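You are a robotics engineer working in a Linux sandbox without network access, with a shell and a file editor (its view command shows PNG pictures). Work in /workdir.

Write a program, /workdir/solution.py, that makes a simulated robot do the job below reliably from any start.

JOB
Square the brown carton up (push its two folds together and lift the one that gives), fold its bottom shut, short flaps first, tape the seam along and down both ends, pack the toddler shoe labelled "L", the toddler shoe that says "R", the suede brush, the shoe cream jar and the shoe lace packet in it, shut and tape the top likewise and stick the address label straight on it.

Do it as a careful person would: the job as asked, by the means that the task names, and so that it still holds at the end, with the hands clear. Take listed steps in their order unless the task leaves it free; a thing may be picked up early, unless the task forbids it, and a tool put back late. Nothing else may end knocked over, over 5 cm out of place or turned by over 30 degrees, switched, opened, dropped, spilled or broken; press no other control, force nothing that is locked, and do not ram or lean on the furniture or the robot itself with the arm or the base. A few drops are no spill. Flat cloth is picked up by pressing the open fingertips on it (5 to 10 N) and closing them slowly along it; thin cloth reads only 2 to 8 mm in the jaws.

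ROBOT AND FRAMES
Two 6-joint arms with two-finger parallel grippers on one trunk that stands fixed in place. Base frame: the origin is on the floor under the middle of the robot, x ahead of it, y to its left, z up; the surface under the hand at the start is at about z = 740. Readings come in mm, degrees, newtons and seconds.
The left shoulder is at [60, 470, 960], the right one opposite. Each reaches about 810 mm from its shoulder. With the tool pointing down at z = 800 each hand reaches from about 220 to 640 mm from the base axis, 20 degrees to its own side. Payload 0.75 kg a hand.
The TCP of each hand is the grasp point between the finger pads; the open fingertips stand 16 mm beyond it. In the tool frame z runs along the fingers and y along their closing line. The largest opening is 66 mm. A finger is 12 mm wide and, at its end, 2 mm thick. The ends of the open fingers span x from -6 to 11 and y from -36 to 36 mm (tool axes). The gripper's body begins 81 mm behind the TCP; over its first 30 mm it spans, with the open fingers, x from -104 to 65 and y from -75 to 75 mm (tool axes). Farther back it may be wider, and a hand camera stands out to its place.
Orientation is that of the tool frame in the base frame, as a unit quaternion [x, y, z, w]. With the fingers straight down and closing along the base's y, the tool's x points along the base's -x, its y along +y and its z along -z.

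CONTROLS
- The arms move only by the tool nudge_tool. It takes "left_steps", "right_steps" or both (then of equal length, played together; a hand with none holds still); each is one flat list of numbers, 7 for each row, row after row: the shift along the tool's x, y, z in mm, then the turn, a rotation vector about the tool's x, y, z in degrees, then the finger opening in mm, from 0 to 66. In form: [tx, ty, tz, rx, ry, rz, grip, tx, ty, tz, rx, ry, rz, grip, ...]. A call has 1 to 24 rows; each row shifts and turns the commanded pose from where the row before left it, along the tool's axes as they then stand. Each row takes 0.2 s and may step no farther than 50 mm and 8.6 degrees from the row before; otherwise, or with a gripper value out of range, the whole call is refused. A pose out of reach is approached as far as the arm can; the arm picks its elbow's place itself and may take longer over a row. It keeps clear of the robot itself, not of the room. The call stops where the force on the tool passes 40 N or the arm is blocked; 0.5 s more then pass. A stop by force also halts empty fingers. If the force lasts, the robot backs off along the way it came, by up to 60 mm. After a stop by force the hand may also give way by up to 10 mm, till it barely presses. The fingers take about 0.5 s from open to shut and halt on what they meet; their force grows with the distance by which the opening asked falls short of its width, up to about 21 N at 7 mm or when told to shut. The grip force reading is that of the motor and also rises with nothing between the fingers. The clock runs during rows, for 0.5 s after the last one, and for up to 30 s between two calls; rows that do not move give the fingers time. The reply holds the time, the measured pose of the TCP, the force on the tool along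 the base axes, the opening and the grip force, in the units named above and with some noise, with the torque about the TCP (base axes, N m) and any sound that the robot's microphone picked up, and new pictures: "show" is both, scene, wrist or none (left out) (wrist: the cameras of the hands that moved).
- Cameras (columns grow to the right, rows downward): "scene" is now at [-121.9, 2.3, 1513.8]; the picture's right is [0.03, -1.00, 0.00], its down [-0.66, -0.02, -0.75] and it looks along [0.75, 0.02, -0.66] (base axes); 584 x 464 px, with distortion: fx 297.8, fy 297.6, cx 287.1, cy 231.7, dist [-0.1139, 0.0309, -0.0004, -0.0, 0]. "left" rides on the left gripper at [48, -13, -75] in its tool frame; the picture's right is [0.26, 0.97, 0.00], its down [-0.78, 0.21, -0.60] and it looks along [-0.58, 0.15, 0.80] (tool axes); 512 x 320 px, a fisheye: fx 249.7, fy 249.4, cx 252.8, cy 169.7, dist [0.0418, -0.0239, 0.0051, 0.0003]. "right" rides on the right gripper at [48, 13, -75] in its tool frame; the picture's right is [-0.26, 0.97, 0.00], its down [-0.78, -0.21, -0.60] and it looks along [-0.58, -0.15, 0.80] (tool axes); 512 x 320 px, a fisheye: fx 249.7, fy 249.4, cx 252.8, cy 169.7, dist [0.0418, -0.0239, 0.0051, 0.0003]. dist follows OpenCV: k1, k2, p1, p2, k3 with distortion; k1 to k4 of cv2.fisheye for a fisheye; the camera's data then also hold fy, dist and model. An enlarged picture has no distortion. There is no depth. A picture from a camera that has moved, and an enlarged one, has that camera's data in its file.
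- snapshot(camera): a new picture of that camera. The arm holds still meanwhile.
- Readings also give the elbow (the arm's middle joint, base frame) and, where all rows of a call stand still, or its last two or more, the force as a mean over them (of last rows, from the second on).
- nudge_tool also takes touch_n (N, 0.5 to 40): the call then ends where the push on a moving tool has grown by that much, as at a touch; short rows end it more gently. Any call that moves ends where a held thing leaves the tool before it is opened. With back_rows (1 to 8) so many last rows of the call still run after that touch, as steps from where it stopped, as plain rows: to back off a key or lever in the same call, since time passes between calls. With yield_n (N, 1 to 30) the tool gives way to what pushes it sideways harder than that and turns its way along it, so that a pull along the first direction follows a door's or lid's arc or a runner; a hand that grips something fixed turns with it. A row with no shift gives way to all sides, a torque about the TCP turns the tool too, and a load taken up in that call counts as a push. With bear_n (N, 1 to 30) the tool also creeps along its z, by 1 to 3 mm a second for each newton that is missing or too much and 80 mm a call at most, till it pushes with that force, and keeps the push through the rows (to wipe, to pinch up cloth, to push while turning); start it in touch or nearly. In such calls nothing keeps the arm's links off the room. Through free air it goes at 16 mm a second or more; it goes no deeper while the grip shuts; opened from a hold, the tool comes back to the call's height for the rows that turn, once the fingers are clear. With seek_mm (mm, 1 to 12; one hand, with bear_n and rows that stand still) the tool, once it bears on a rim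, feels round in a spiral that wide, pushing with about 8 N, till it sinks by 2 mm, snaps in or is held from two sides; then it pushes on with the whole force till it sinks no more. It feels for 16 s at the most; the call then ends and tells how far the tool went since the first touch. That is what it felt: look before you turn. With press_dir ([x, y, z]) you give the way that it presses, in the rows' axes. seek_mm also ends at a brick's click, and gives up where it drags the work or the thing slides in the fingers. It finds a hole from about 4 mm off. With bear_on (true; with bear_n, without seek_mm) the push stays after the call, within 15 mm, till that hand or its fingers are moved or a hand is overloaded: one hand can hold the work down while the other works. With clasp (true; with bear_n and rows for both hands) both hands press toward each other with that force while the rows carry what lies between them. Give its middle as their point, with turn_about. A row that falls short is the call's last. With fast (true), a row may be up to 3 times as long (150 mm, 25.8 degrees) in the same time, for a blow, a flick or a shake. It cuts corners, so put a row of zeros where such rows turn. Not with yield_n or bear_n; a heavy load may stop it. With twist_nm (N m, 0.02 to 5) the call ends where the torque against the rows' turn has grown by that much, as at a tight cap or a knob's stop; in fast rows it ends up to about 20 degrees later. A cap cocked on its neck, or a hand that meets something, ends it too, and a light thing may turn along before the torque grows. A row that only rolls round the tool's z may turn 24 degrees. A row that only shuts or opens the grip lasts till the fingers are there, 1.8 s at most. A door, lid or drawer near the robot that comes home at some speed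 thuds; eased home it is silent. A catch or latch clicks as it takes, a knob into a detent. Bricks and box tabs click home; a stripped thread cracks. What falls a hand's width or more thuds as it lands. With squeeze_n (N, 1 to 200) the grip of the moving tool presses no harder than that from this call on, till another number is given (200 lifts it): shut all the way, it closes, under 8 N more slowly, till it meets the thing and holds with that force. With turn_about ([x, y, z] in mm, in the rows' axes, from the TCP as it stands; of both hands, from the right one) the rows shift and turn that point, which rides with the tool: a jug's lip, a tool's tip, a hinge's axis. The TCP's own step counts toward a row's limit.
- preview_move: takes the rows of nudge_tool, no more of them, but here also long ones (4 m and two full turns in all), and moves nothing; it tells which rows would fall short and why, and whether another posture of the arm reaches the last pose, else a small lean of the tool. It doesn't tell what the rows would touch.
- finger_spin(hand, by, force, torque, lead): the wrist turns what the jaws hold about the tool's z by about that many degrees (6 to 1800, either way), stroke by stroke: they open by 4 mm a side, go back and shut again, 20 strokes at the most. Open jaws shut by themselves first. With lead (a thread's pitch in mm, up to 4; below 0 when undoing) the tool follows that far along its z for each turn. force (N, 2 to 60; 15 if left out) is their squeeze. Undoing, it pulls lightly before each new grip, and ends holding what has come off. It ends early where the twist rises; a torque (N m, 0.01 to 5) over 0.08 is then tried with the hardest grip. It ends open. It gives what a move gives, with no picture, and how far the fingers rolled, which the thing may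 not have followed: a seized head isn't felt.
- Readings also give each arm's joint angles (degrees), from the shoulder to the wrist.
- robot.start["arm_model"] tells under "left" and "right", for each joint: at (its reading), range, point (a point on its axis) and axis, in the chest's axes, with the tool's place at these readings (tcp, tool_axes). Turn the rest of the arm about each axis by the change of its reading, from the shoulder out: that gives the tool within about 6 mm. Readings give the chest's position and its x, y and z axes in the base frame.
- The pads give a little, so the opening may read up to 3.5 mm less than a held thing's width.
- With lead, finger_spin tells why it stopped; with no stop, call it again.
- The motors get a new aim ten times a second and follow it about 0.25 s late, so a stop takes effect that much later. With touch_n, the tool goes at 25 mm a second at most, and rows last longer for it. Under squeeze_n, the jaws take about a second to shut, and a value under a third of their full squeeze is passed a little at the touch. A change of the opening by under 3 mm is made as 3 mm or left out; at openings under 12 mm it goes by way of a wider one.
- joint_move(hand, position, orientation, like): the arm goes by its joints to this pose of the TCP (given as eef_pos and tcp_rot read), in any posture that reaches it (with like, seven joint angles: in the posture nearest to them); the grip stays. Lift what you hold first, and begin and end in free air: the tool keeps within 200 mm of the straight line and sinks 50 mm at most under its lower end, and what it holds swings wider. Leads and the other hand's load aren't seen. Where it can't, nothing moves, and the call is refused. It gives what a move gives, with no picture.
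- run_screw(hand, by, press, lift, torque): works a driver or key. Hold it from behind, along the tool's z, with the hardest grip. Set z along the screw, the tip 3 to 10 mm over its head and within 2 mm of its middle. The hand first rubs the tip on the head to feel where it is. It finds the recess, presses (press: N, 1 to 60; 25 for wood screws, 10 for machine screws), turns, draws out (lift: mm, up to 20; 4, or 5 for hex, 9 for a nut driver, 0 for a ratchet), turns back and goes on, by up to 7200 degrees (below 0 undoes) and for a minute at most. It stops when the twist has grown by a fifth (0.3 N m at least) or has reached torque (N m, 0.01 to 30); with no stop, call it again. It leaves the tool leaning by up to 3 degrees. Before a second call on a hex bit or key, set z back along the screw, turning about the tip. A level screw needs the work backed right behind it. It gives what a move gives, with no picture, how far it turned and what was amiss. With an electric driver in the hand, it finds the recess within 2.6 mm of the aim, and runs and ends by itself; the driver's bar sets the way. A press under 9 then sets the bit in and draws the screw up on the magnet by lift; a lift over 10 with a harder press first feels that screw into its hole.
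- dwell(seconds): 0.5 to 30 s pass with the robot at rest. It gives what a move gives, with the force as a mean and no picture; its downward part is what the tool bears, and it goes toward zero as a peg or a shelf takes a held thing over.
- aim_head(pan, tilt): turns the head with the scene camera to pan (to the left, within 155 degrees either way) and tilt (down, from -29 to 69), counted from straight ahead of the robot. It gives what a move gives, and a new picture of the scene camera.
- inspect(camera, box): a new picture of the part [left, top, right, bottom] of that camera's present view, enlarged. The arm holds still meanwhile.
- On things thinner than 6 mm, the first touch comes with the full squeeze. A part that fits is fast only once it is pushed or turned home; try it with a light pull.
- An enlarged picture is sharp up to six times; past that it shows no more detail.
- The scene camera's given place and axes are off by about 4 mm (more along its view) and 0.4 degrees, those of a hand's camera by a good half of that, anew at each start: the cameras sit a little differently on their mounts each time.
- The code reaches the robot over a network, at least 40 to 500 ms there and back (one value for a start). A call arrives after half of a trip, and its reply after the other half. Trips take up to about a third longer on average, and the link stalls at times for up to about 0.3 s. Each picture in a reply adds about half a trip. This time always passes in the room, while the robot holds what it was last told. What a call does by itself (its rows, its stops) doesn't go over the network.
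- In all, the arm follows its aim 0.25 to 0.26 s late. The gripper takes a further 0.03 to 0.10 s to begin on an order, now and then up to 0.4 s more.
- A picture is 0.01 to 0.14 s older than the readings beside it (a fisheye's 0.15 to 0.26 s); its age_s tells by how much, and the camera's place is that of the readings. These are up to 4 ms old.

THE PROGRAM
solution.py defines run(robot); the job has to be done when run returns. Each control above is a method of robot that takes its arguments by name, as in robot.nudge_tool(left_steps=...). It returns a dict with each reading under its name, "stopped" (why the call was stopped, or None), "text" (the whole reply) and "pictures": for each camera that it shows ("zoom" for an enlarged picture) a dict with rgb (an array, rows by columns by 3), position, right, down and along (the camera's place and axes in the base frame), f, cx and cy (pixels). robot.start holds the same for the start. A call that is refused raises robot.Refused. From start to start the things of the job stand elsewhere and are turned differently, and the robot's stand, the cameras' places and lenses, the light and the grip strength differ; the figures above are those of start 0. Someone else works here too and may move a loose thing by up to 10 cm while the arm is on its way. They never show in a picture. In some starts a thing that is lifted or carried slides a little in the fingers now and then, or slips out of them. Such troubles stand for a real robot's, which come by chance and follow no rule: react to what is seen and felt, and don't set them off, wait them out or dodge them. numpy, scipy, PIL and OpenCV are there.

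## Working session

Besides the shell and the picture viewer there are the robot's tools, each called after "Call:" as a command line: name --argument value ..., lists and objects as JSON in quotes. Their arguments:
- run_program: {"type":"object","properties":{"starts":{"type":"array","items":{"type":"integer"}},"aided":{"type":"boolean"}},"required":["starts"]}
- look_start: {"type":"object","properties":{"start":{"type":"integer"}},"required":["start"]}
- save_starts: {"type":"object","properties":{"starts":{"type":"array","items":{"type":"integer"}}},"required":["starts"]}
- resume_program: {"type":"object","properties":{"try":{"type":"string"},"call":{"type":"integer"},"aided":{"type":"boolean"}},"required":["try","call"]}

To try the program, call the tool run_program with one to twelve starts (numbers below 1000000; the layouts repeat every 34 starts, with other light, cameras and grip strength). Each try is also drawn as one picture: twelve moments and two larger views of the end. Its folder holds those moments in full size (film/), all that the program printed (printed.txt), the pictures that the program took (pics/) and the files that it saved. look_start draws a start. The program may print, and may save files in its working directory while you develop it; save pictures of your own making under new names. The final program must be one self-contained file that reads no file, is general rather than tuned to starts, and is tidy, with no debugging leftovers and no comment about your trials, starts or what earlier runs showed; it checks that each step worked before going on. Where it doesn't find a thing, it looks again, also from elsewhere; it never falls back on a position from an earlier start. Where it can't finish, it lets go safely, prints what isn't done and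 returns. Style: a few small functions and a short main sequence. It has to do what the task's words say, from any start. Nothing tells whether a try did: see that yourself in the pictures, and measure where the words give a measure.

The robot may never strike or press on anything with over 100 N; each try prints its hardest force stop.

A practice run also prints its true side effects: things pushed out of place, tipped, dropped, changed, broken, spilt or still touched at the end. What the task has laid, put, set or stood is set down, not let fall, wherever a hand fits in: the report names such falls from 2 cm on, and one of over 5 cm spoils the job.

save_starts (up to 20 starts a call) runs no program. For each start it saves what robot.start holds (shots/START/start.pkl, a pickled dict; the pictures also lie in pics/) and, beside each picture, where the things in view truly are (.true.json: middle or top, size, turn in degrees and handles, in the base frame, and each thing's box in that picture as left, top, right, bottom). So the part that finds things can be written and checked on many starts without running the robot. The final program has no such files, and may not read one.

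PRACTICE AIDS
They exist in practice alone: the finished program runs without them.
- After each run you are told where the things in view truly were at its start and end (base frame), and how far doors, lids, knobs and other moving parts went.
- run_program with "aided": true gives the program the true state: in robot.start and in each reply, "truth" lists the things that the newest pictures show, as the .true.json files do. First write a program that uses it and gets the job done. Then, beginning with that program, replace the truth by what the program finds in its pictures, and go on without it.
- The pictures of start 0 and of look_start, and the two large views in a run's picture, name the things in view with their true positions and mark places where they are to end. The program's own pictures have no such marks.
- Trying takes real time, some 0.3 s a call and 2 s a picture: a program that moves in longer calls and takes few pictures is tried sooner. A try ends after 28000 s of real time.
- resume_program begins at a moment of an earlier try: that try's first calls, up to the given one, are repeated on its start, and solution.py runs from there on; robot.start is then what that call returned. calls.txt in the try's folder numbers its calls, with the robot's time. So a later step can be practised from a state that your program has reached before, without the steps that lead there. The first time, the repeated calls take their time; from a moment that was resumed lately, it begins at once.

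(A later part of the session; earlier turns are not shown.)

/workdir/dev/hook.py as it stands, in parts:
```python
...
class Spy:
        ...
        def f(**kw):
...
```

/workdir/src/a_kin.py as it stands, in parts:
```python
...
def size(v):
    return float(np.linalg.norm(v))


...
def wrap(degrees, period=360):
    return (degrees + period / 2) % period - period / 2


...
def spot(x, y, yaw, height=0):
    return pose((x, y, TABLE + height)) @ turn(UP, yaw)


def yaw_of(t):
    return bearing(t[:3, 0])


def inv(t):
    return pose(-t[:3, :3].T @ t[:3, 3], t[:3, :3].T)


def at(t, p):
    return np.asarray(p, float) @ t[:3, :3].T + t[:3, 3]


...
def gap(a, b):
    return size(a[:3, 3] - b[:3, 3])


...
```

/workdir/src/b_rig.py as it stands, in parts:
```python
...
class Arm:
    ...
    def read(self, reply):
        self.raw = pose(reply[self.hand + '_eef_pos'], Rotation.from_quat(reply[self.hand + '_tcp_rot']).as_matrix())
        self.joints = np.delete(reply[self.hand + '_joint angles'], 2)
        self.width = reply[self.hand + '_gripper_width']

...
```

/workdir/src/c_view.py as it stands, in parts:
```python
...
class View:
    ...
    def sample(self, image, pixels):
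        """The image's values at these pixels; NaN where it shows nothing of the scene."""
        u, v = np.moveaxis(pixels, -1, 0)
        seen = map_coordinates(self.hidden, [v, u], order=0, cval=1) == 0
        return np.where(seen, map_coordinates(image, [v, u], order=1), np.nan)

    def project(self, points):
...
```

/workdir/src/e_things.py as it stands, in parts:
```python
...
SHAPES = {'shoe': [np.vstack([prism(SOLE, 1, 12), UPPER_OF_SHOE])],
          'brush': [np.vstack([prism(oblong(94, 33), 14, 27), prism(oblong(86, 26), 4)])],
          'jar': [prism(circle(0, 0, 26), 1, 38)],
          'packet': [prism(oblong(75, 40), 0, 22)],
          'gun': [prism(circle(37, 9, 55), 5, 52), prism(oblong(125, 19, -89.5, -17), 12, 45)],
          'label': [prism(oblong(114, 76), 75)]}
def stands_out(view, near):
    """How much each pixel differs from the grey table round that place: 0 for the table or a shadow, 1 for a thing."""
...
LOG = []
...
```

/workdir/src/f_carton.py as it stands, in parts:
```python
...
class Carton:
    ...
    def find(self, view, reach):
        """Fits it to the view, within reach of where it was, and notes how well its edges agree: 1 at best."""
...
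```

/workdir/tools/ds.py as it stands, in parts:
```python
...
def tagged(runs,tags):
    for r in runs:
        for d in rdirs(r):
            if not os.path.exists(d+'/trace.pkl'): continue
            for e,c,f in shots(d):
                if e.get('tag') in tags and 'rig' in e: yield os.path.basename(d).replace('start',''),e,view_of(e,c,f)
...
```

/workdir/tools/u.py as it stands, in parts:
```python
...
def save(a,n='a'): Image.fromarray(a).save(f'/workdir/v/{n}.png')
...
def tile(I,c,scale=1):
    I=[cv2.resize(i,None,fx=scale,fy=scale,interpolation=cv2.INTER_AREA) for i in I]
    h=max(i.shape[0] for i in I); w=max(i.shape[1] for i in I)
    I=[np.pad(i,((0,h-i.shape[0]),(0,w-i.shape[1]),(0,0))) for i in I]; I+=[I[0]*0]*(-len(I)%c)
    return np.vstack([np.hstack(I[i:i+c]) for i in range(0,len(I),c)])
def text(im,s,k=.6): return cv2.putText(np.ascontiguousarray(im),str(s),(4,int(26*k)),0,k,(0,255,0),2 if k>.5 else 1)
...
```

```bash
cd /workdir && cat src/i_pack.py src/j_plan.py dev/t.py dev/hook.py dev/until.py
```

```text
# ---------------------------------------------------------------- packing

GOODS = {'shoe': (130, 56, 44), 'brush': (95, 34, 28), 'packet': (75, 40, 22), 'jar': (52, 52, 38)}


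def thing_box(kind, place):
    length, width, height = GOODS[kind]
    return box(place, (-length / 2, -width / 2, 0), (length / 2, width / 2, height))


def grasp(kind, lean=0):
    """The hand on a thing, leaning back along its length by that much more than it will in the carton."""
    tip, el = {'shoe': ((-22, 0, 16), 76), 'jar': ((0, 0, 7), 90)}.get(kind, ((14, 0, 7), 90))
    return point(tip, 0, el - lean)


def plan_grasp(rig, kind, place):
    """The best way to take the thing: (merit, its pose as the hand takes it, lean)."""
    def merit(way):
        hand = way[0] @ grasp(kind, way[1])
        return min(ease(rig, 'left', [hand, raised(hand, 35), raised(hand, 70)], 66, least=-6), 14) - abs(way[1]) * 0.4
    turns = range(0, 360, 20) if kind == 'jar' else (0, 180)
    way = max(((place @ turn(UP, a), lean) for a in turns for lean in range(-15, 16, 5)), key=merit)
    return merit(way), *way


def slot(kind, packed):
    """The shoes lie side by side at the far end; the small things fill the near end from its sides to its middle."""
    if kind == 'shoe':
        return 36 - 72 * packed.count('shoe'), -46
    widths = [GOODS[k][1] for k in packed + [kind] if k != 'shoe']
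    across = (widths[-1] / 2 - 72, 72 - widths[-1] / 2, (widths[0] - widths[min(1, len(widths) - 1)]) / 2)[len(widths) - 1]
    return across, 54 if kind == 'jar' else 67


def lowering(work, kind, t, s, lean):
    """The hand's way down into the carton; it is tilted so that its body stays in the middle of the opening."""
    tilt = -0.46 * t
    rim = GOODS[kind][1] / 2 * abs(sin(tilt)) + GOODS[kind][0] / 2.5 * abs(sin(lean))
    hand = lambda share, h, lean: work @ move_by(t * share, s * share, h) @ turn(LEFT, tilt * share) @ turn(UP, -90) @ grasp(kind, lean)
    return [hand(0.3, 165, 10), hand(1, 48 + rim, 0), hand(1, -27 + rim, 0), hand(1, -47 + rim, 0)]


def pick(rig, kind, hand):
    rig.move(left=hand, speed=80)
    rig.settle('left')
    width = rig.jaws('left', 0)
    expect(GOODS[kind][1] * 0.6 < width < GOODS[kind][1] + 6, f'the {kind} is not in the fingers')
    rig.move(left=raised(hand, 70))
    return width


def place_in(rig, way, width):
    rig.go('left', densely(way))
    rig.move(left=way[1], speed=100)
    rig.settle('left')
    expect(rig.left.width > width - 8, 'it slipped out of the fingers')
    rig.move(left=way[2], speed=100)
    rig.settle('left')
    rig.move(left=way[3], speed=40, rest=1)
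    rig.jaws('left', min(width + 12, 66))
    rig.move(left=way[1::-1], speed=120)


def rake(rig, kind, place, pull=110):
    """Draws a thing that lies too far off toward the left shoulder, with the open fingers behind it."""
    length, width, height = GOODS[kind]
    az = bearing(place[:3, 3] - shoulder(1))
    out = turn(UP, az)[:3, 0]
    tip = place[:3, 3] + out * (length / 2 * abs(out @ place[:3, 0]) + width / 2 * abs(out @ place[:3, 1]) + 22) + UP * 8
    behind = lambda el: point(tip + out * 0.6 * height * cos(el) / sin(el), az, el)
    el = next((el for el in range(80, 20, -3) if room(1, [behind(el), raised(behind(el), 80)]) > 14), None)
    expect(el, f'the {kind} is out of reach')
    end = point(tip - out * pull, az, min(el + 26, 82))
    rig.go('left', [raised(behind(el), 80), behind(el), end], grip=50)
    rig.move(left=raised(behind(el), 45))
    rig.settle('left')
    rig.move(left=[behind(el), end], speed=70)
    rig.move(left=[shifted(end, out * 8 + UP * 10), raised(end, 130)])


# ---------------------------------------------------------------- the address label

LABEL_HIGH = 75


def on_label(h=0, dx=0, pitch=8):
    """The fingers on the corner of the label's near end, in the label's frame."""
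    return move_by(dx - 37, -17, h) @ turn(LEFT, pitch) @ point((0, 0, 0), 55, 0, 90)


def label_place(rig, work):
    """On the right long flap and along the seam, as near its middle as the hand has room."""
    places = [(-s / 6, work @ move_by(-42, s, LID) @ turn(UP, -90)) for s in range(0, -49, -8)]
    return best_place(places, lambda goal: [ease(rig, 'right', [goal @ on_label(8, 0, 14)], 14)])


def take_label(rig, label, goal):
    hand = label @ point((-37, -17, 0), 55, 8, 90)
    way = [shifted(hand, -25 * label[:3, 0] + 6 * UP), shifted(hand, -50 * label[:3, 0] + 60 * UP), raised(hand, 120), goal @ on_label(80, 8, 10)]
    rig.go('right', [raised(back(hand, 60), 90), back(hand, 50), hand] + densely(way), grip=26)
    rig.move(right=back(hand, 50))
    rig.settle('right')
    rig.move(right=hand, speed=50)
    rig.settle('right')
    rig.jaws('right', 0)
    rig.move(right=way[0], speed=25)
    rig.move(right=way[1:], speed=90)


def lay_label(rig, goal):
    """Lowers the label's drooping end on the lid, pins it, draws the fingers out from under the other end and smooths it down."""
    dab = lambda x, y=0, h=0: goal @ point((x, y, h), -60, 52)
    press = lambda *spots: [rig.left.pushing(dab(*xy), -8 * UP) for xy in spots]
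    rig.move(right=goal @ on_label(62, 8, 10))
    rig.settle('right')
    rig.move(right=[goal @ on_label(*key) for key in ((44, 8, 10), (25, 3, 12), (8, 0, 14))], speed=30)
    rig.go('left', [dab(25, 0, 90), dab(25), dab(50, -20), dab(-50)], grip=0)
    rig.move(left=dab(25, 0, 15))
    rig.settle('left')
    rig.move(left=press((25, 0)), speed=30, rest=1)
    rig.jaws('right', 14)
    aside = shifted(goal @ on_label(12, 0, 14), -45 * goal[:3, 1])
    rig.move(right=aside, speed=30)
    rig.move(right=shifted(aside, 90 * UP - 60 * goal[:3, 1]))
    rig.move(left=press((48, 0), (0, 0), (-48, 0), (-48, 22), (48, 22), (48, -22), (-48, -22)), speed=60)
    rig.move(left=dab(-48, 0, 120))


# ---------------------------------------------------------------- where to work

def clear_of_things(rig, points):
    return distance(points, [STAND] + sum((boxes for name, boxes in rig.blocks.items() if name != 'carton'), []))


def ease(rig, hand, path, width=0, hold=pose(), cargo=(), least=0):
    """The least room that this way of the hand, or of the cargo it holds, has to joint limits (degrees) and to things (mm)."""
    points = np.vstack([at(hold, hand_points(width)), np.reshape(cargo, (-1, 3))])
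    return min(room(SIDE[hand], [t @ hold for t in path]), clear_of_things(rig, np.vstack([at(t, points) for t in path])) - least)


def shutting_eases(rig, work):
    """The room for each of the tightest moves that shut and tape the carton where it stands."""
    yield clear_of_things(rig, corners(panels(work, flaps(), flaps(-8, -8, -8, -8)), 25)) - 12
    for keys in (NEAR_END + CUT, [OVER_FAR_END] + FAR_END + FAR_CORNER + [(0, 0, 12)]):
        yield ease(rig, 'right', [gun_at(work, *key) for key in keys], 22, on_gun(), GUN_POINTS, -4)
    for hand, side in SIDE.items():
        yield ease(rig, hand, [on_short(work, side, a) for a in (30, 70, 124)])
        yield ease(rig, hand, [on_long_edge(work, side, a) for a in (0, 45, 90)])
    yield ease(rig, 'left', [wedge(work, 10, 60, 14), wedge(work, 0, -35)], 66)


def turning_eases(rig, high, low):
    for hand, side in SIDE.items():
        way = [raised(clasp(high, low, side, a, 25 * (a % 180 == 0)), -20 * (a == 180)) for a in range(0, 181, 20)]
        yield ease(rig, hand, way, 66 * (side > 0))
    yield from shutting_eases(rig, low)


def lying_eases(rig, flat, work):
    """The room for each of the moves that square the flat carton and stand it up at the place."""
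    yield clear_of_things(rig, corners([flat_box(flat), box(flat, (-137, -124, 0), (137, 124, 177))], 25)) - 5
    yield ease(rig, 'left', [at_left_fold(flat, a, 7) for a in (0, 64, 90)], least=-6)
    yield ease(rig, 'right', [at_right_fold(flat, a, 9 * (a == 0)) for a in range(0, 89, 22)], 60, least=-2)
    for hand, side in SIDE.items():
        yield ease(rig, hand, lying_short(flat, side)[::3] + lying_short(flat, side)[-1:], least=-5)
    yield ease(rig, 'left', [on_tube(flat)])
    yield ease(rig, 'left', before_flap(flat), 40)
    yield ease(rig, 'left', raising(flat, work), 0, PINCH, shell((-88, -123, -137), (88, 123, 0), 45))


def best_place(places, eases):
    """The place whose least ease, less its cost, is greatest; places are (cost, pose)."""
    best, top = None, -np.inf
    for cost, place in sorted(places, key=lambda p: p[0]):
        merit = 15 - cost
        for value in eases(place) if merit > top else ():
            merit = min(merit, value - cost)
            if merit <= top:
                break
        if merit > top:
            best, top = place, merit
    return best


def work_places(height, usual):
    return [(abs(x - usual[0]) / 15 + abs(y - usual[1]) / 30 + abs(yaw - 62) / 3, spot(x, y, yaw, height))
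            for x, y, yaw in product(range(345, 416, 10), range(-55, 126, 15), range(46, 71, 4))]


def choose_flat_place(rig, flat, work):
    """Where to square the carton: where it lies if there is room enough."""
    places = [(0, flat)] + [(9 + abs(x - 400) / 40 + abs(dy) / 30 + abs(yaw - yaw_of(flat)) / 10, spot(x, flat[1, 3] + dy, yaw))
                            for x, dy, yaw in product(range(370, 491, 15), range(-60, 41, 10), range(-10, 21, 5))]
    return best_place(places, lambda place: lying_eases(rig, place, work))
# ---- truth stand-ins
NAMES = {'toddler shoe': 'shoe', 'suede brush': 'brush', 'shoe cream jar': 'jar', 'shoe lace packet': 'packet'}
def ipose(t, a=0, h=0): return spot(*t['centre'][:2], t['yaw'] + a, h)
def one(name):
    t = truth(name, True)
    return t[0] if t else None
def true_things(g):
    g.call('aim_head', pan=0, tilt=52)
    for name, place in (('red tape gun', getattr(g, 'gun', None)), ('address label', getattr(g, 'label', None))):
        if not one(name):
            seen = g.robot.seen; g.zoom(vec(520, -300, 770) if place is None else place[:3, 3], 200); g.robot.seen = seen + [t for t in g.robot.seen if t['name'] not in [x['name'] for x in seen]]
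    goods = [(NAMES[t['name']], ipose(t)) for t in g.robot.seen if t['name'] in NAMES and t['foot_top_z'][0] < 742.5]
    g.blocks['goods'] = [thing_box(*x) for x in goods]; g.goods = goods
    if one('red tape gun') and one('red tape gun')['centre'][2] < 772:
        g.gun = ipose(one('red tape gun'), 0, 29); g.blocks['gun'] = gun_boxes(g.gun)
    if one('address label'):
        g.label = ipose(one('address label'), 90, 75); g.blocks['feeder'] = [box(g.label, (-57, -45, -75), (90, 45, 3))]
def zoom_carton(g, frame, tag, half=210):
    g.zoom(frame[:3, 3], half); g.robot.trace[-1]['tag'] = tag; g.robot.trace[-1]['guess'] = frame; g.robot.trace[-1]['rig'] = (g.head_mount, {h: (a.zero, a.shift, a.mount, a.joints, a.width) for h, a in g.arms.items()})
    if not one('brown carton') and not one('brown carton inside'): g.call('aim_head', pan=0, tilt=52)
    flaps_log(tag)
def true_flat(g, guess, tag, h=80):
    zoom_carton(g, raised(guess, h), tag, 250)
    t = one('brown carton')
    if t: return ipose(t, 90)
    t = one('brown carton inside')
    return spot(*t['top'][:2], t['yaw'] + 90) @ move_by(45) if t else guess
def true_work(g, guess, tag):
    zoom_carton(g, guess, tag)
    t = one('brown carton') or one('brown carton inside')
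    if not t: return guess
    yaw = yaw_of(guess) + wrap(t['yaw'] + 90 - yaw_of(guess), 180); h = guess[2, 3] - TABLE
    return spot(*t['centre'][:2], yaw, h) @ move_by(86.7) if t['name'] == 'brown carton' else spot(*t['top'][:2], yaw, h)
def fp(t): return '(%d %d %d)' % (t[0, 3], t[1, 3], round(yaw_of(t)))
def note(g, frame, upper, lower): g.blocks['carton'] = panels(frame, upper, lower)
def survey(g):
    g.blocks['unknown'] = [box(pose(), (200, -700, 700), (900, 700, 815)), box(pose(), (620, -450, 700), (900, 450, 1040))]
    g.park('left', 'right')
    g.overview = View(g.call('aim_head', pan=0, tilt=52)['pictures']['scene'])
    pickle.dump(g.robot.seen, open('truth.pkl', 'wb'))
    g.flat = survey_flat(g, find_flat(g)); r = abs(g.debug[1]); del g.debug
    t = true_flat(g, g.flat, 'flat', 0); log('flat', fp(g.flat), fp(t), 'res %.2f %d' % (np.median(r), len(r)))
    g.zoom(vec(540, 330, 760), 300); g.zoom(vec(480, -370, 780), 280)
    true_things(g); del g.blocks['unknown']
    v = g.overview; v.hide(corners([flat_box(g.flat)])); B = find_placard(v); v.hidden[:] = 0
    g.blocks['placard'] = [box(B @ turn(LEFT, 26), (0, -225, -60), (150, 225, 320))]; g.blocks['carton'] = [flat_box(g.flat)]
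    g.high = best_place(work_places(ON_FLAPS, (375, -10)), lambda w: shutting_eases(g, w))
    g.goal = choose_flat_place(g, g.flat, g.high); log('placard', fp(B), 'high', fp(g.high), 'flat goal', fp(g.goal))
def st_slide(g):
    if g.goal is not g.flat and gap(g.goal, g.flat) > 0:
        slide_flat(g, g.flat, g.goal); g.flat = true_flat(g, g.goal, 'flat', 0); log('slid', fp(g.flat), fp(g.goal)); g.blocks['carton'] = [flat_box(g.flat)]
def wall_now():
    t = one('brown carton left wall') or one('brown carton right wall')
    return t['now'] if t else 90
def true_up(g, hand, tag):
    for _ in range(3):
        g.flat = true_flat(g, g.flat, tag); a = wall_now(); say(hand)
        if abs(a - 90) < 1.3: break
        g.move(speed=25, rest=2, **{hand: shifted(g.arms[hand].aim, g.flat[:3, 1] * 170 * cos(a))})
def st_square(g):
    lift_fold(g, g.flat, FORCE); true_up(g, 'right', 'held')
    note(g, g.flat @ LYING, flaps(), flaps())
def st_shorts(g):
    fold_lying(g, g.flat, 'left'); g.flat = true_flat(g, g.flat, 'left short'); note(g, g.flat @ LYING, flaps(near=50), flaps())
    take_over(g, g.flat); true_up(g, 'left', 'held2'); fold_lying(g, g.flat, 'right')
    g.move(left=[on_tube(g.flat, 50), shifted(on_tube(g.flat, 70), g.flat[:3, 1] * 160 - g.flat[:3, 0] * 80)])
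    g.flat = true_flat(g, g.flat, 'both shorts'); note(g, g.flat @ LYING, flaps(far=50, near=50), flaps())
def st_stand(g):
    stand_up(g, g.flat, g.high); g.high = true_work(g, g.high, 'stood'); note(g, g.high, flaps(far=50, near=50), flaps())
def shut(g, name, lower, start):
    W = getattr(g, name)
    sink_shorts(g, W, start); W = true_work(g, W, 'sunk'); note(g, W, flaps(far=70, near=70), lower)
    fold_right_long(g, W); W = true_work(g, W, 'right long'); note(g, W, flaps(50, 85, 0, 85), lower)
    fold_left_long(g, W); W = true_work(g, W, 'shut'); note(g, W, SHUT, lower); say('left'); setattr(g, name, W)
def st_bottom(g): shut(g, 'high', flaps(), 50)
def far_look(g, W):
    try:
        g.go('right', [W @ point((-60, -185, 60), 20, 55)]); g.snap('right'); g.robot.trace[-1].update(tag='far wall', guess=W, rig=rig_state(g))
    except Trouble as e: log('   far look', e)
    g.park('right')
def rig_state(g): return (g.head_mount, {h: (a.zero, a.shift, a.mount, a.joints, a.width) for h, a in g.arms.items()})
def taping(g, W):
    true_things(g); del g.blocks['gun']; home = ready_place(g, g.gun, W)
    if home is not g.gun:
        g.blocks['gun'] = gun_boxes(g.gun); old = g.gun; shift_gun(g, g.gun, home); g.park('right'); true_things(g); log('   shifted', fp(old), fp(home), fp(g.gun)); home = g.gun; del g.blocks['gun']
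    take_gun(g, home, W); hold = on_gun()
    def rel():
        g.zoom(at(g.right.tcp @ inv(hold), (40, 0, 0)), 170); g.robot.trace[-1].update(tag='gun', guess=g.right.tcp @ inv(hold), rig=rig_state(g))
        t = one('red tape gun')
        if not t: return vec(0, 0, 0)
        I = inv(g.right.tcp @ inv(hold)); c, h = at(I, t['centre']), at(I, t['handles'][0])
        nose = c + 1.5 * (c - h + (-94, -17, 0)); log('   gun', g.right.width, c, nose); return nose
    hold = on_gun(GUN_LEAN + rel()[2] / 3.3)
    log('   heard', roll_tape(g, W, hold)); rel()
    put_gun(g, home, W, hold); g.park('right'); g.go('left', [looking(1, at(W, (0, -120, 30)), 170, 0, 60, 0)]) if 0 else 0; far_look(g, W); true_things(g); log('   gun back', fp(home), fp(g.gun))
    return true_work(g, W, 'taped')
def st_tape1(g): g.high = taping(g, g.high); note(g, g.high, SHUT, flaps())
def st_flip(g):
    goal = best_place(work_places(UPRIGHT, g.high[:2, 3]), lambda w: turning_eases(g, g.high, w))
    turn_over(g, g.high, goal); g.low = true_work(g, goal, 'flipped'); log('flip', fp(goal), fp(g.low)); note(g, g.low, flaps(), SHUT); g.park('right')
def st_pack(g):
    packed = []
    for _ in range(12):
        if len(packed) == 5: break
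        g.park('left'); g.zoom(vec(540, 330, 760), 300); g.robot.trace[-1].update(tag='goods', rig=rig_state(g)); true_things(g); g.low = true_work(g, g.low, 'packing'); note(g, g.low, flaps(), SHUT)
        options = []
        for kind, place in g.goods:
            if gap(place, g.low) < 110: continue
            g.blocks['goods'] = [thing_box(*x) for x in g.goods if x[1] is not place]
            options.append((plan_grasp(g, kind, place), kind, place))
        (merit, turned_place, lean), kind, place = max(options, key=lambda o: (min(o[0][0], 4), -list(GOODS).index(o[1])))
        log('  ', kind, fp(place), 'merit %.0f' % merit, lean, [(o[1], int(o[0][0])) for o in options])
        g.blocks['goods'] = [thing_box(*x) for x in g.goods if x[1] is not place]
        if merit < 0:
            (merit, *_), kind, place = min(options, key=lambda o: size(o[2][:2, 3] - shoulder(1)[:2])); log('   rake', kind, fp(place))
            rake(g, kind, place); continue
        hand = turned_place @ grasp(kind, lean)
        g.go('left', densely([raised(hand, 70), hand]), grip=66); g.move(left=raised(hand, 55)); g.settle('left'); g.snap('left'); g.robot.trace[-1].update(tag=kind, guess=turned_place, rig=rig_state(g))
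        width = pick(g, kind, hand); g.left.cargo = at(inv(grasp(kind, lean)), corners([thing_box(kind, pose())], 40))
        way = lowering(g.low, kind, *slot(kind, packed), lean); place_in(g, way, width); g.left.cargo = np.zeros((0, 3)); packed.append(kind)
        e = [e for e in g.robot.trace[-4:-1]][-2]; raw = e['r']['left_eef_pos']; log('   width', width, 'z off %.0f' % (raw[2] - arm_frames(1, e['q']['left'])[-1][2, 3]))
    g.park('left'); g.low = true_work(g, g.low, 'packed'); g.call('aim_head', pan=0, tilt=52)
    log('   in box', [(NAMES[t['name']], *at(inv(g.low), t['centre']).round().astype(int).tolist(), t['tilt']) for t in g.robot.seen if t['name'] in NAMES]); g.blocks['goods'] = []
def st_top(g):
    shut(g, 'low', SHUT, 0)
def st_tape2(g): g.low = taping(g, g.low); note(g, g.low, SHUT, SHUT)
def st_label(g):
    true_things(g); goal = label_place(g, g.low); log('   goal', at(inv(g.low), goal[:3, 3])); take_label(g, g.label, goal); g.zoom(g.right.tcp[:3, 3], 120); g.robot.trace[-1].update(tag='held label', guess=g.right.tcp, rig=rig_state(g)); lay_label(g, goal); g.park('left', 'right'); W = true_work(g, g.low, 'labelled')
    t = one('address label'); log('   label', t and (at(inv(W), t['centre']), wrap(t['yaw'] - yaw_of(W), 90), t['tilt'], t['foot_top_z']))
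STAGES = dict(survey=survey, slide=st_slide, square=st_square, shorts=st_shorts, stand=st_stand, bottom=st_bottom, tape1=st_tape1, flip=st_flip, pack=st_pack, top=st_top, tape2=st_tape2, label=st_label)
def dev_main(g):
    names = list(STAGES)
    for name in names[names.index(FROM) + 1 if FROM else 0:names.index(UNTIL) + 1]:
        STAGES[name](g); mark(name)
FORCE = 20


# ================================================================ DEV HOOK
import pickle, time, traceback, sys
np.set_printoptions(precision=1, suppress=True, linewidth=220)
T0 = time.time()
SHOW = False


def log(*a):
    with open('log.txt', 'a') as f:
        print(*a, file=f)


class Spy:
    def __init__(s, robot, calls):
        s.robot, s.start, s.Refused, s.calls, s.trace, s.last, s.seen = robot, robot.start, robot.Refused, calls, [], robot.start, robot.start.get('truth', [])

    def __getattr__(s, name):
        def f(**kw):
            if SHOW and name == 'nudge_tool' and 'show' not in kw: kw['show'] = 'scene'
            try:
                r = getattr(s.robot, name)(**kw)
            except s.Refused as e:
                log('   REFUSED', name, e); raise
            s.calls += 1; s.reply = r
            if 'left_eef_pos' in r: s.last = r
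            if r.get('truth'): s.seen = r['truth']
            fr = [x.name for x in traceback.extract_stack()[:-1] if x.name not in ('call', '<module>', 'run', 'dev_run', '<lambda>')][-4:]
            s.trace.append(dict(n=s.calls, name=name, at=fr, kw=kw if name == 'inspect' or name == 'snapshot' else None, aim={h: a.aim for h, a in G.arms.items()}, q={h: a.q for h, a in G.arms.items()},
                                r={k: v for k, v in r.items() if k not in ('pictures',)}, pics={c: {k: v for k, v in p.items() if k != 'rgb'} for c, p in (r.get('pictures') or {}).items()}))
            if r.get('stopped'): log(f'   #{s.calls} STOP', fr, r['stopped'][:150])
            return r
        return f


def truth(word, exact=False):
    return [t for t in G.robot.seen if (word == t['name'] if exact else word in t['name'])]


def say(hand, tag=''):
    a = G.arms[hand]; t = a.tcp
    log(f'  #{G.robot.calls} {tag} {hand[0]}', np.round(t[:3, 3]).astype(int), 'off', t[:3, 3] - a.aim[:3, 3], 'dq', a.joints - a.q, 'w', a.width, 'q', np.round(a.joints).astype(int))


def flaps_log(tag=''):
    def one(t):
        n = t['name'][13:].replace(' flap', '').replace('back', 'K').replace('front', 'F').replace('left', 'L').replace('right', 'R').replace(' bottom', 'b').replace(' top', 't').replace(' wall', 'w')
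        return f"{n}={t['now']:.0f}" if 'now' in t else f"{n}{[int(x) for x in t.get('centre', t.get('top'))]} y{t['yaw']:.0f} t{t.get('tilt')}"
    log('     T', tag, ' '.join(sorted(one(t) for t in truth('carton') if not (abs(t.get('now', 9)) < 1 and 'top' in t['name']))))


STATES = {}


def mark(name):
    G.call('dwell', seconds=0.5) if 'left_eef_pos' not in getattr(G.robot, 'reply', G.robot.start) else 0
    def plain(o):
        if type(o).__name__ in CLASSES: return ('__obj__', type(o).__name__, plain(o.__dict__))
        if isinstance(o, dict): return {k: plain(v) for k, v in o.items() if k not in ('robot', 'left', 'right') or isinstance(v, Arm) and 'blocks' not in o}
        if isinstance(o, list): return [plain(v) for v in o]
        if isinstance(o, np.ndarray) and o.size > 20000: return ('__zeros__', o.shape)
        return o
    STATES[name] = (G.robot.calls, pickle.dumps(plain(G.__dict__)))
    pickle.dump(STATES, open('states.pkl', 'wb'))
    log('==', name, 'call', G.robot.calls, 't', G.robot.last['time_s'], 'real %d cpu %d' % (time.time() - T0, time.process_time()))


CLASSES = ('Arm', 'View', 'Carton')


def revive(o):
    if isinstance(o, tuple) and o and isinstance(o[0], str) and o[0] == '__obj__':
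        x = object.__new__(globals()[o[1]]); x.__dict__.update(revive(o[2])); return x
    if isinstance(o, tuple) and o and isinstance(o[0], str) and o[0] == '__zeros__': return np.zeros(o[1], np.uint8)
    return {k: revive(v) for k, v in o.items()} if isinstance(o, dict) else o


def run(robot):
    global G
    G = Rig(Spy(robot, STATE[0] if STATE else 0))
    if STATE:
        G.__dict__.update(revive(pickle.loads(STATE[1]))); G.left, G.right = G.arms.values()
    try:
        dev_main(G)
    except Exception as e:
        log('FAIL', repr(e), [(f.name, f.lineno) for f in traceback.extract_tb(e.__traceback__)][1:])
    finally:
        try: mark('end')
        finally: pickle.dump(G.robot.trace, open('trace.pkl', 'wb'))
UNTIL = 'label'
```

```bash
cd /workdir && cat tools/ds.py tools/c6.py dev/d1.py tools/u.py tools/mk.py tools/lg.sh; ls runs | tail -20
```

```text
"""tagged zooms with their truth"""
exec(open('/workdir/tools/u.py').read())
def view_of(e,cam,f):
    v=load(f); hm,arms=e['rig']
    if cam in SIDE:
        a=object.__new__(Arm); a.side=SIDE[cam]; a.zero,a.shift,a.mount,j,w=arms[cam]
        v.pose=a.error(j)@v.pose@a.mount; hide_fingers(v,a.side,w); return v
    v.pose=v.pose@hm
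    for h,(z,s,m,j,w) in arms.items():
        for frame,half in arm_boxes(SIDE[h],j+z,w): v.hide(at(frame,shell(-half-4,half+4,999)))
    return v
def tagged(runs,tags):
    for r in runs:
        for d in rdirs(r):
            if not os.path.exists(d+'/trace.pkl'): continue
            for e,c,f in shots(d):
                if e.get('tag') in tags and 'rig' in e: yield os.path.basename(d).replace('start',''),e,view_of(e,c,f)
def carton_truth(e):
    T={t['name'][13:]:t for t in e['r'].get('truth',[]) if t['name'].startswith('brown carton')}
    return T
EXPECT={'held':(flaps(),flaps()),'left short':(flaps(near=50),flaps()),'held2':(flaps(near=50),flaps()),'both shorts':(flaps(near=50,far=50),flaps()),'stood':(flaps(near=50,far=50),flaps()),
 'sunk':(flaps(near=68,far=75),None),'right long':(flaps(48,88,0,86),None),'shut':(SHUT,None),'taped':(SHUT,None),'flipped':(flaps(),SHUT),'packing':(flaps(),SHUT),'packed':(flaps(),SHUT),'labelled':(SHUT,SHUT)}
def true_state(e):
    """(level place, attitude, shear, upper, lower) or None"""
    T=carton_truth(e); g=e['guess']; tag=e['tag']
    if '' not in T: return None
    a=(T.get('left wall') or T.get('right wall') or {}).get('now') or 180-T.get('back wall',{}).get('now',92.3)
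    now=lambda n:T.get(n+' flap',{}).get('now',np.nan); t=T['']
    if tag in ('held','left short','held2','both shorts'):
        return spot(*t['centre'][:2],t['yaw']+90),LYING,a-90,flaps(now('front bottom'),now('left bottom'),now('back bottom'),now('right bottom')),flaps()
    h=g[2,3]-TABLE; yaw=yaw_of(g)+wrap(t['yaw']+90-yaw_of(g),180); W=spot(*t['centre'][:2],yaw)@move_by(86.7)
    if h>100: return W,move_by(z=h),a-90,flaps(now('front bottom'),now('left bottom'),now('back bottom'),now('right bottom')),flaps()
    return W,move_by(z=h),90-a,flaps(now('front top'),now('right top'),now('back top'),now('left top')),SHUT
exec(open('/workdir/tools/c3.py').read())
N={'gun':'red tape gun','label':'address label','shoe':'toddler shoe','brush':'suede brush','jar':'shoe cream jar','packet':'shoe lace packet'}
from collections import defaultdict
A=defaultdict(list); I=[]; J=[]; Z=len(sys.argv)>1
for d,F,V,T in data():
    T=T+[t for v in V for t in v.truth if t['name']=='red tape gun'][:1]+[t for t in things(d.split('start')[1]).values() if t['name']=='red tape gun']
    for v in V[:4]: v.hide(at(F,prism(oblong(274,410,0,-85),0,14)))
    B=find_placard(V[0]); print(d[-7:],'placard',B[:2,3],round(yaw_of(B)),end='; ')
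    for v in V[:4]: v.hide(at(B,shell((10,-205,10),(60,205,290),300)))
    for k,name in N.items():
        v=V[0] if not Z else V[3] if k in('gun','label') else V[2]
        LOG.clear(); t0=time.time()
        P=find(v,k,(300,700,-650,-100) if k in('gun','label') else (250,850,0,650))[:1+(k=='shoe')]
        ts=[ipose(t)@turn(UP,90*(k=='label')) for t in T if t['name']==name][:1+(k=='shoe')]
        for _,fill,share,hd,p in LOG: A[k,bool(min(gap(p,t) for t in ts)<20)].append((fill,share,hd))
        for t in ts:
            e=min(P,key=lambda p:gap(p,t)) if P else None
            if e is None or gap(e,t)>10 or (k!='jar' and abs(wrap(yaw_of(e)-yaw_of(t),360 if k=='shoe' else 180))>7):
                print(d[-7:],k,t[:2,3],'MISS' if e is None else ((e-t)[:2,3],round(wrap(yaw_of(e)-yaw_of(t)))),[('%.2f %.2f'%l[1:3],int(gap(l[4],t))) for l in LOG])
                u=v.project(t[:3,3]+UP*20)[0].astype(int); r=70 if Z else 28; c=lambda im:cv2.resize(cv2.getRectSubPix(im,(2*r,2*r),(float(u[0]),float(u[1]))),(140,140))
                J.append(np.vstack([c(v.rgb),c(cv2.cvtColor((likeness(v,k,t[:3,3])[0]*255).clip(0,255).astype(np.uint8),cv2.COLOR_GRAY2RGB))]))
        for p in P:
            for part in SHAPES[k]: v.hide(at(p,part))
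    im=V[0].rgb.copy(); im[V[0].hidden>0]//=2
    I.append(text(V[0].flat(im,move_by(z=740),np.arange(1000,400,-4.),np.arange(700,-700,-4.)),d[-2:]))
np.set_printoptions(precision=2)
for k in sorted(A): a=np.array(A[k]); print(k,len(a),a.min(0),np.median(a,0),a.max(0))
save(tile(I,3),'b'); save(tile(J,8))
def tag(g, name, guess=None): g.robot.trace[-1].update(tag=name, guess=guess, rig=rig_state(g))
def peek(g, hand, path, name, guess):
    try:
        g.go(hand, path); g.snap(hand); tag(g, name, guess)
    except Trouble as e: log('  ', name, e)
def dev_main(g):
    survey(g)
    g.zoom(vec(540, 330, 760), 300); tag(g, 'left side'); g.zoom(vec(480, -370, 780), 280); tag(g, 'right side')
    for hand, side in SIDE.items():
        for x, y in ((470, 470), (560, 250)):
            peek(g, hand, [looking(side, vec(x, y * side, TABLE), 340, 0, 75, 90)], 'lookout', None)
        if side < 0: true_things(g)
        g.park(hand)
    allg = list(g.goods)
    for kind, place in allg:
        g.zoom(raised(place, 20)[:3, 3], 110); tag(g, 'zoom ' + kind, place)
    for kind, place in allg:
        g.blocks['goods'] = [thing_box(*x) for x in allg if x[1] is not place]
        merit, turned_place, lean = plan_grasp(g, kind, place); g.blocks['goods'] = [thing_box(*x) for x in allg]
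        hand = turned_place @ grasp(kind, lean)
        if merit > 0: peek(g, 'left', [peering(1, raised(place, 20)[:3, 3], 165, hand)], kind, place)
    g.park('left')
    if not hasattr(g, 'gun'):
        t = [t for e in g.robot.trace for t in e['r'].get('truth', []) if t['name'] == 'red tape gun']; g.gun = ipose(t[-1], 0, 29); g.blocks['gun'] = gun_boxes(g.gun)
    g.zoom(g.gun[:3, 3], 170); tag(g, 'zoom gun', g.gun)
    peek(g, 'right', [peering(-1, at(g.gun, (0, 0, 0)), 230, g.gun @ on_gun())], 'gun', g.gun)
    peek(g, 'right', [looking(-1, g.label[:3, 3], 180, 0, 75, 90)], 'label', g.label)
    peek(g, 'right', [looking(-1, g.label[:3, 3], 180, 0, 65, 140)], 'label', g.label)
    g.park('right'); g.zoom(g.label[:3, 3], 130); tag(g, 'zoom label', g.label)
"""helpers for the src/ generation"""
import sys,json,pickle,glob,os,time
from PIL import Image
exec(compile(''.join(open(p).read() for p in sorted(glob.glob('/workdir/src/*.py'))),'src','exec'))
np.set_printoptions(precision=1,suppress=True,linewidth=200)
def load(path):
    path=path.replace('.png','').replace('.json','')
    d=json.load(open(path+'.json')); d['rgb']=np.array(Image.open(path+'.png').convert('RGB'))
    return View(d)
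def save(a,n='a'): Image.fromarray(a).save(f'/workdir/v/{n}.png')
def rdir(n,s=None): return glob.glob('/workdir/runs/%03d_%s'%(n,'*' if s is None else f'start{s}'))[0]
def rdirs(n): return sorted(glob.glob('/workdir/runs/%03d_*'%n),key=lambda d:int(d.split('start')[1]))
def trace(d): return pickle.load(open(d+'/trace.pkl','rb'))
def shots(d):
    """(trace entry, camera, View) for each picture of a run"""
    fs=[f for f in sorted(glob.glob(d+'/pics/*.png'),key=lambda f:int(os.path.basename(f).split('_')[0])) if '/000_' not in f]
    es=[(t,c) for t in trace(d) for c in t['pics']]
    return [(t,c,f) for (t,c),f in zip(es,fs[len(fs)-len(es):])]
def tile(I,c,scale=1):
    I=[cv2.resize(i,None,fx=scale,fy=scale,interpolation=cv2.INTER_AREA) for i in I]
    h=max(i.shape[0] for i in I); w=max(i.shape[1] for i in I)
    I=[np.pad(i,((0,h-i.shape[0]),(0,w-i.shape[1]),(0,0))) for i in I]; I+=[I[0]*0]*(-len(I)%c)
    return np.vstack([np.hstack(I[i:i+c]) for i in range(0,len(I),c)])
def text(im,s,k=.6): return cv2.putText(np.ascontiguousarray(im),str(s),(4,int(26*k)),0,k,(0,255,0),2 if k>.5 else 1)
def things(s):
    out={}
    for c in ('scene','left','right'):
        for t in json.load(open(f'/workdir/shots/{s}/pics/000_{c}.true.json'))['things']:
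            n=t['name']
            if n=='toddler shoe' and n in out and out[n]['centre']!=t['centre']: n='toddler shoe2'
            out.setdefault(n,t)
    return out
"""mk.py exp.py [run[_start] mark]: build solution.py from src/ + dev/hook.py + experiment; mk.py final: src/ alone"""
import sys,pickle,glob,os
src=''.join(open(p).read() for p in sorted(glob.glob('/workdir/src/*.py')))
if sys.argv[1]!='final':
    st=None; name=None
    if len(sys.argv)>2:
        r=sys.argv[2].split('_'); d=glob.glob('/workdir/runs/%03d_%s'%(int(r[0]),'start'+r[1] if len(r)>1 else '*'))[0]
        name=sys.argv[3]; st=pickle.load(open(d+'/states.pkl','rb'))[name]; print(os.path.basename(d),'call',st[0])
    src+=open('/workdir/dev/hook.py').read()+'\n'+''.join(open('/workdir/dev/'+p).read() for p in sys.argv[1].split(','))+'\nFROM = %r\nSTATE = %r\n'%(name,st)
compile(src,'s','exec')
open('/workdir/solution.py','w').write(src)
#!/bin/bash
# lg.sh run [from-pattern]: the logs of a run
for d in $(ls -d /workdir/runs/$(printf %03d $1)_start* | sort -V); do echo "-- $(basename $d)"; if [ -n "$2" ]; then sed -n "/$2/,\$p" $d/log.txt; else cat $d/log.txt; fi | sed -e 's/ inside\[[^]]*\] y[-0-9]* tNone//' -e 's/[A-Z][bt]=-\?[01] //g' -e 's/Kw=[0-9]* //' -e 's/ (the readings are.*measured one.//' -e 's/ (the readings are.*//' -e 's/ real .*//' | cut -c1-${W:-230}; done
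073_start12
073_start17
073_start27
073_start6
074_start12
075_start12
076_start17
076_start27
076_start29
076_start6
077_start17
077_start19
077_start28
077_start29
077_start36
077_start48
077_start54
077_start6
077_start65
077_start8
```

```bash
cd /workdir && cat > tools/c9.py <<'E'
exec(open('/workdir/tools/ds.py').read())
from collections import defaultdict
np.set_printoptions(precision=2)
A=defaultdict(list); J=[]
kinds=sys.argv[1].split(','); pre=sys.argv[2] if len(sys.argv)>2 else ''
pre=pre+' ' if pre else ''
for name,e,v in tagged([77],[pre+k for k in kinds]):
    k=e['tag'].split()[-1]; t=e['guess']; t=spot(t[0,3],t[1,3],yaw_of(t))
    x,y=t[:2,3]+(12,-9); LOG.clear(); t0=time.time()
    P=find(v,k,(x-45,x+45,y-45,y+45)); dt=time.time()-t0
    p=P[0] if P else None
    err=None if p is None else np.r_[at(inv(t),p[:3,3])[:2],wrap(yaw_of(p)-yaw_of(t),{'shoe':360,'jar':1,'gun':360}.get(k,180))]
    best=max(LOG,key=lambda l:l[3])
    if err is not None: A[k].append(np.r_[err,best[1:4]])
    bad=err is None or size(err[:2])>5 or abs(err[2])>4
    if bad: print(name,k,err,np.array(best[1:4]))
    im=v.rgb.copy(); im[v.hidden>0]//=2
    for q,c in ((t,(0,255,0)),(p,(255,0,255))):
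        if q is not None:
            for part in SHAPES[k]: cv2.polylines(im,[cv2.convexHull(v.project(at(q,part)).astype(np.int32))],True,c,1)
    if bad or os.environ.get('ALL'):
        u=v.project(at(t,np.vstack(SHAPES[k]).mean(0)))[0]; r=int(v.f[0]/gap(v.pose,t)*(90 if k!='gun' else 170))
        J.append(text(cv2.resize(cv2.getRectSubPix(im,(2*r,2*r),(float(u[0]),float(u[1]))),(220,220)),name[4:]))
for k,a in A.items():
    a=np.array(a); print(k,len(a),'mean',a.mean(0),'sd',a.std(0)[:3],'maxabs',abs(a).max(0)[:3],'min',a.min(0)[3:])
if J: save(tile(J,6))
E
python3 tools/c9.py shoe,brush,jar,packet,gun,label
```

```text
077_6 shoe [ 7.08  6.67 -2.19] [0.46 0.58 0.27]
077_6 shoe [13.42  3.7   3.56] [0.45 0.68 0.31]
077_6 label [38.39 -1.63 89.95] [0.51 0.65 0.33]
077_17 shoe [14.48  4.27 -3.06] [0.42 0.6  0.26]
077_19 shoe [ 8.12 -0.76 -2.95] [0.47 0.61 0.29]
077_19 label [ 30.46 -22.36   1.65] [0.44 0.49 0.22]
077_28 shoe [ 8.06  1.5  -2.17] [0.45 0.62 0.28]
077_29 shoe [ 2.21  4.8  -1.15] [0.5  0.74 0.37]
077_36 shoe [12.91  2.05 -3.76] [0.45 0.65 0.29]
077_36 shoe [14.7   0.71  6.51] [0.46 0.68 0.31]
077_48 shoe [15.06  1.1   5.74] [0.5  0.69 0.35]
077_54 shoe [ 8.14  3.55 -2.53] [0.48 0.54 0.26]
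077_54 shoe [6.69 0.8  0.99] [0.45 0.58 0.26]
077_65 shoe [ 1.92 -0.77 -4.27] [0.58 0.66 0.38]
077_65 shoe [11.73  0.49  4.61] [0.45 0.69 0.31]
shoe 19 mean [6.86 1.35 0.01 0.47 0.67 0.31] sd [5.55 2.37 3.11] maxabs [15.06  6.67  6.51] min [0.38 0.54 0.26]
jar 9 mean [ 0.71 -0.36  0.05  0.74  0.9   0.67] sd [1.62 1.14 0.24] maxabs [4.06 2.2  0.41] min [0.54 0.75 0.48]
gun 9 mean [0.33 1.65 0.77 0.75 0.82 0.61] sd [1.6  1.21 0.61] maxabs [2.96 4.22 1.46] min [0.61 0.8  0.51]
label 20 mean [ 4.02 -0.81  4.47  0.94  0.92  0.89] sd [10.51  5.07 19.62] maxabs [38.39 22.36 89.95] min [0.44 0.49 0.22]
brush 6 mean [ 0.95 -1.32 -0.08  0.81  1.    0.81] sd [0.6  1.23 0.17] maxabs [2.13 3.57 0.29] min [0.75 1.   0.75]
packet 8 mean [ 0.86 -0.31  0.36  0.91  1.    0.91] sd [1.12 0.76 0.47] maxabs [3.16 1.52 1.  ] min [0.87 1.   0.87]
```

View /workdir/v/a.png

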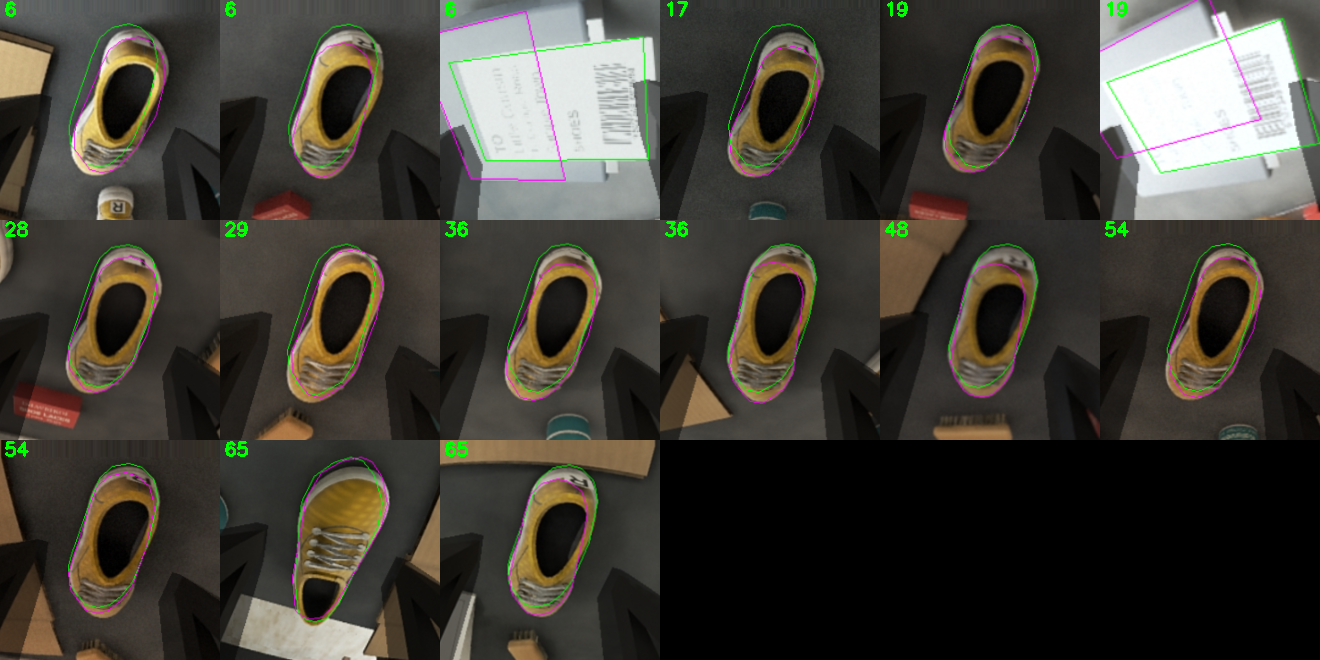

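```bash
cd /workdir && cat > tools/c10.py <<'E'
exec(open('/workdir/tools/ds.py').read())
xs=np.arange(-80,81,2.);ys=np.arange(-40,41,2.);zs=np.arange(0,65,2.)
G=np.array(list(product(xs,ys,zs))); M=[];J=[]
for name,e,v in tagged([77],['shoe','zoom shoe']):
    t=e['guess']; a=stands_out(v,t[:3,3])
    m=(a>0.3).astype(np.uint8); u=v.project(at(t,(25,0,25)))[0].astype(int)
    n,l=cv2.connectedComponents(m); 
    m=(l==l[u[1],u[0]]).astype(np.uint8); cs=cv2.findContours(m,cv2.RETR_EXTERNAL,cv2.CHAIN_APPROX_NONE)[0]; cv2.drawContours(m,cs,-1,1,-1)
    M.append(v.sample(m.astype(float),v.project(at(t,G))))
    u=v.project(at(t,(0,0,20)))[0]; r=int(v.f[0]/gap(v.pose,t)*90); c=lambda im:cv2.resize(cv2.getRectSubPix(im,(2*r,2*r),(float(u[0]),float(u[1]))),(110,110))
    J.append(np.vstack([c(v.rgb),c(cv2.cvtColor((a*255).astype(np.uint8),cv2.COLOR_GRAY2RGB))]))
M=np.nanmean(M,0).reshape(len(xs),len(ys),len(zs)); np.save('/tmp/M.npy',M)
for i in range(0,len(xs),3):
    s=M[i]>0.85
    if s.any(): print(xs[i],'top',zs[s.any(0)].max(),'half widths by z',[(int(ys[s[:,k]].min()),int(ys[s[:,k]].max())) for k in range(0,len(zs),4) if s[:,k].any()])
save(tile(J,13))
E
python3 tools/c10.py
```

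```text
-68.0 top 64.0 half widths by z [(-8, 0), (-10, 0), (-12, -2), (-14, -2), (-16, -6)]
-62.0 top 64.0 half widths by z [(-6, 8), (-10, 8), (-12, 10), (-14, 8), (-16, 8), (-16, 6), (-16, 2), (-18, -4)]
-56.0 top 64.0 half widths by z [(-8, 12), (-14, 14), (-16, 14), (-16, 14), (-16, 12), (-16, 12), (-16, 8), (-16, 2), (-16, -4)]
-50.0 top 64.0 half widths by z [(-12, 18), (-16, 18), (-18, 18), (-18, 16), (-18, 16), (-16, 14), (-16, 8), (-16, 2), (-18, -4)]
-44.0 top 64.0 half widths by z [(-14, 20), (-18, 20), (-18, 18), (-18, 18), (-18, 16), (-16, 14), (-16, 8), (-18, 4), (-18, -4)]
-38.0 top 64.0 half widths by z [(-14, 22), (-18, 22), (-18, 22), (-18, 20), (-18, 18), (-16, 14), (-18, 8), (-18, 4), (-18, -4)]
-32.0 top 64.0 half widths by z [(-14, 24), (-18, 22), (-18, 22), (-18, 20), (-18, 18), (-18, 14), (-16, 8), (-16, 4), (-18, -2)]
-26.0 top 64.0 half widths by z [(-14, 24), (-18, 24), (-18, 22), (-18, 20), (-18, 18), (-18, 14), (-16, 8), (-18, 4), (-20, -2)]
-20.0 top 64.0 half widths by z [(-12, 26), (-18, 24), (-20, 22), (-18, 20), (-18, 18), (-18, 14), (-18, 8), (-20, 4), (-22, 0)]
-14.0 top 64.0 half widths by z [(-12, 26), (-16, 24), (-18, 22), (-18, 20), (-18, 18), (-18, 14), (-20, 8), (-22, 4), (-22, 2)]
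-8.0 top 64.0 half widths by z [(-12, 26), (-18, 24), (-18, 22), (-18, 20), (-20, 18), (-20, 14), (-22, 10), (-22, 6), (-20, 0)]
-2.0 top 64.0 half widths by z [(-14, 26), (-18, 24), (-20, 22), (-22, 20), (-22, 18), (-22, 14), (-22, 12), (-22, 6), (-18, 0)]
4.0 top 64.0 half widths by z [(-16, 26), (-20, 24), (-22, 22), (-22, 22), (-22, 18), (-22, 16), (-22, 10), (-18, 6), (-14, -2)]
10.0 top 64.0 half widths by z [(-16, 26), (-22, 24), (-24, 24), (-24, 22), (-24, 20), (-22, 16), (-20, 10), (-16, 4), (-10, -4)]
16.0 top 62.0 half widths by z [(-18, 28), (-22, 26), (-24, 24), (-24, 22), (-22, 20), (-22, 14), (-18, 10), (-12, 2)]
22.0 top 56.0 half widths by z [(-20, 28), (-24, 26), (-26, 26), (-24, 24), (-24, 20), (-20, 14), (-16, 8), (-8, -4)]
28.0 top 52.0 half widths by z [(-22, 28), (-24, 28), (-26, 26), (-24, 24), (-22, 18), (-18, 14), (-14, 2)]
34.0 top 48.0 half widths by z [(-22, 30), (-24, 28), (-24, 26), (-22, 22), (-20, 18), (-14, 8), (-6, 0)]
40.0 top 44.0 half widths by z [(-22, 30), (-24, 28), (-24, 26), (-20, 22), (-16, 12), (-10, 4)]
46.0 top 40.0 half widths by z [(-20, 30), (-22, 28), (-20, 24), (-16, 18), (-12, 10), (-4, 0)]
52.0 top 34.0 half widths by z [(-18, 30), (-18, 26), (-16, 22), (-14, 14), (-6, 6)]
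58.0 top 30.0 half widths by z [(-16, 28), (-14, 22), (-12, 18), (-8, 10)]
64.0 top 22.0 half widths by z [(-10, 26), (-8, 20), (-6, 14)]
70.0 top 10.0 half widths by z [(-6, 24), (-2, 14)]
76.0 top 2.0 half widths by z [(6, 18)]
```

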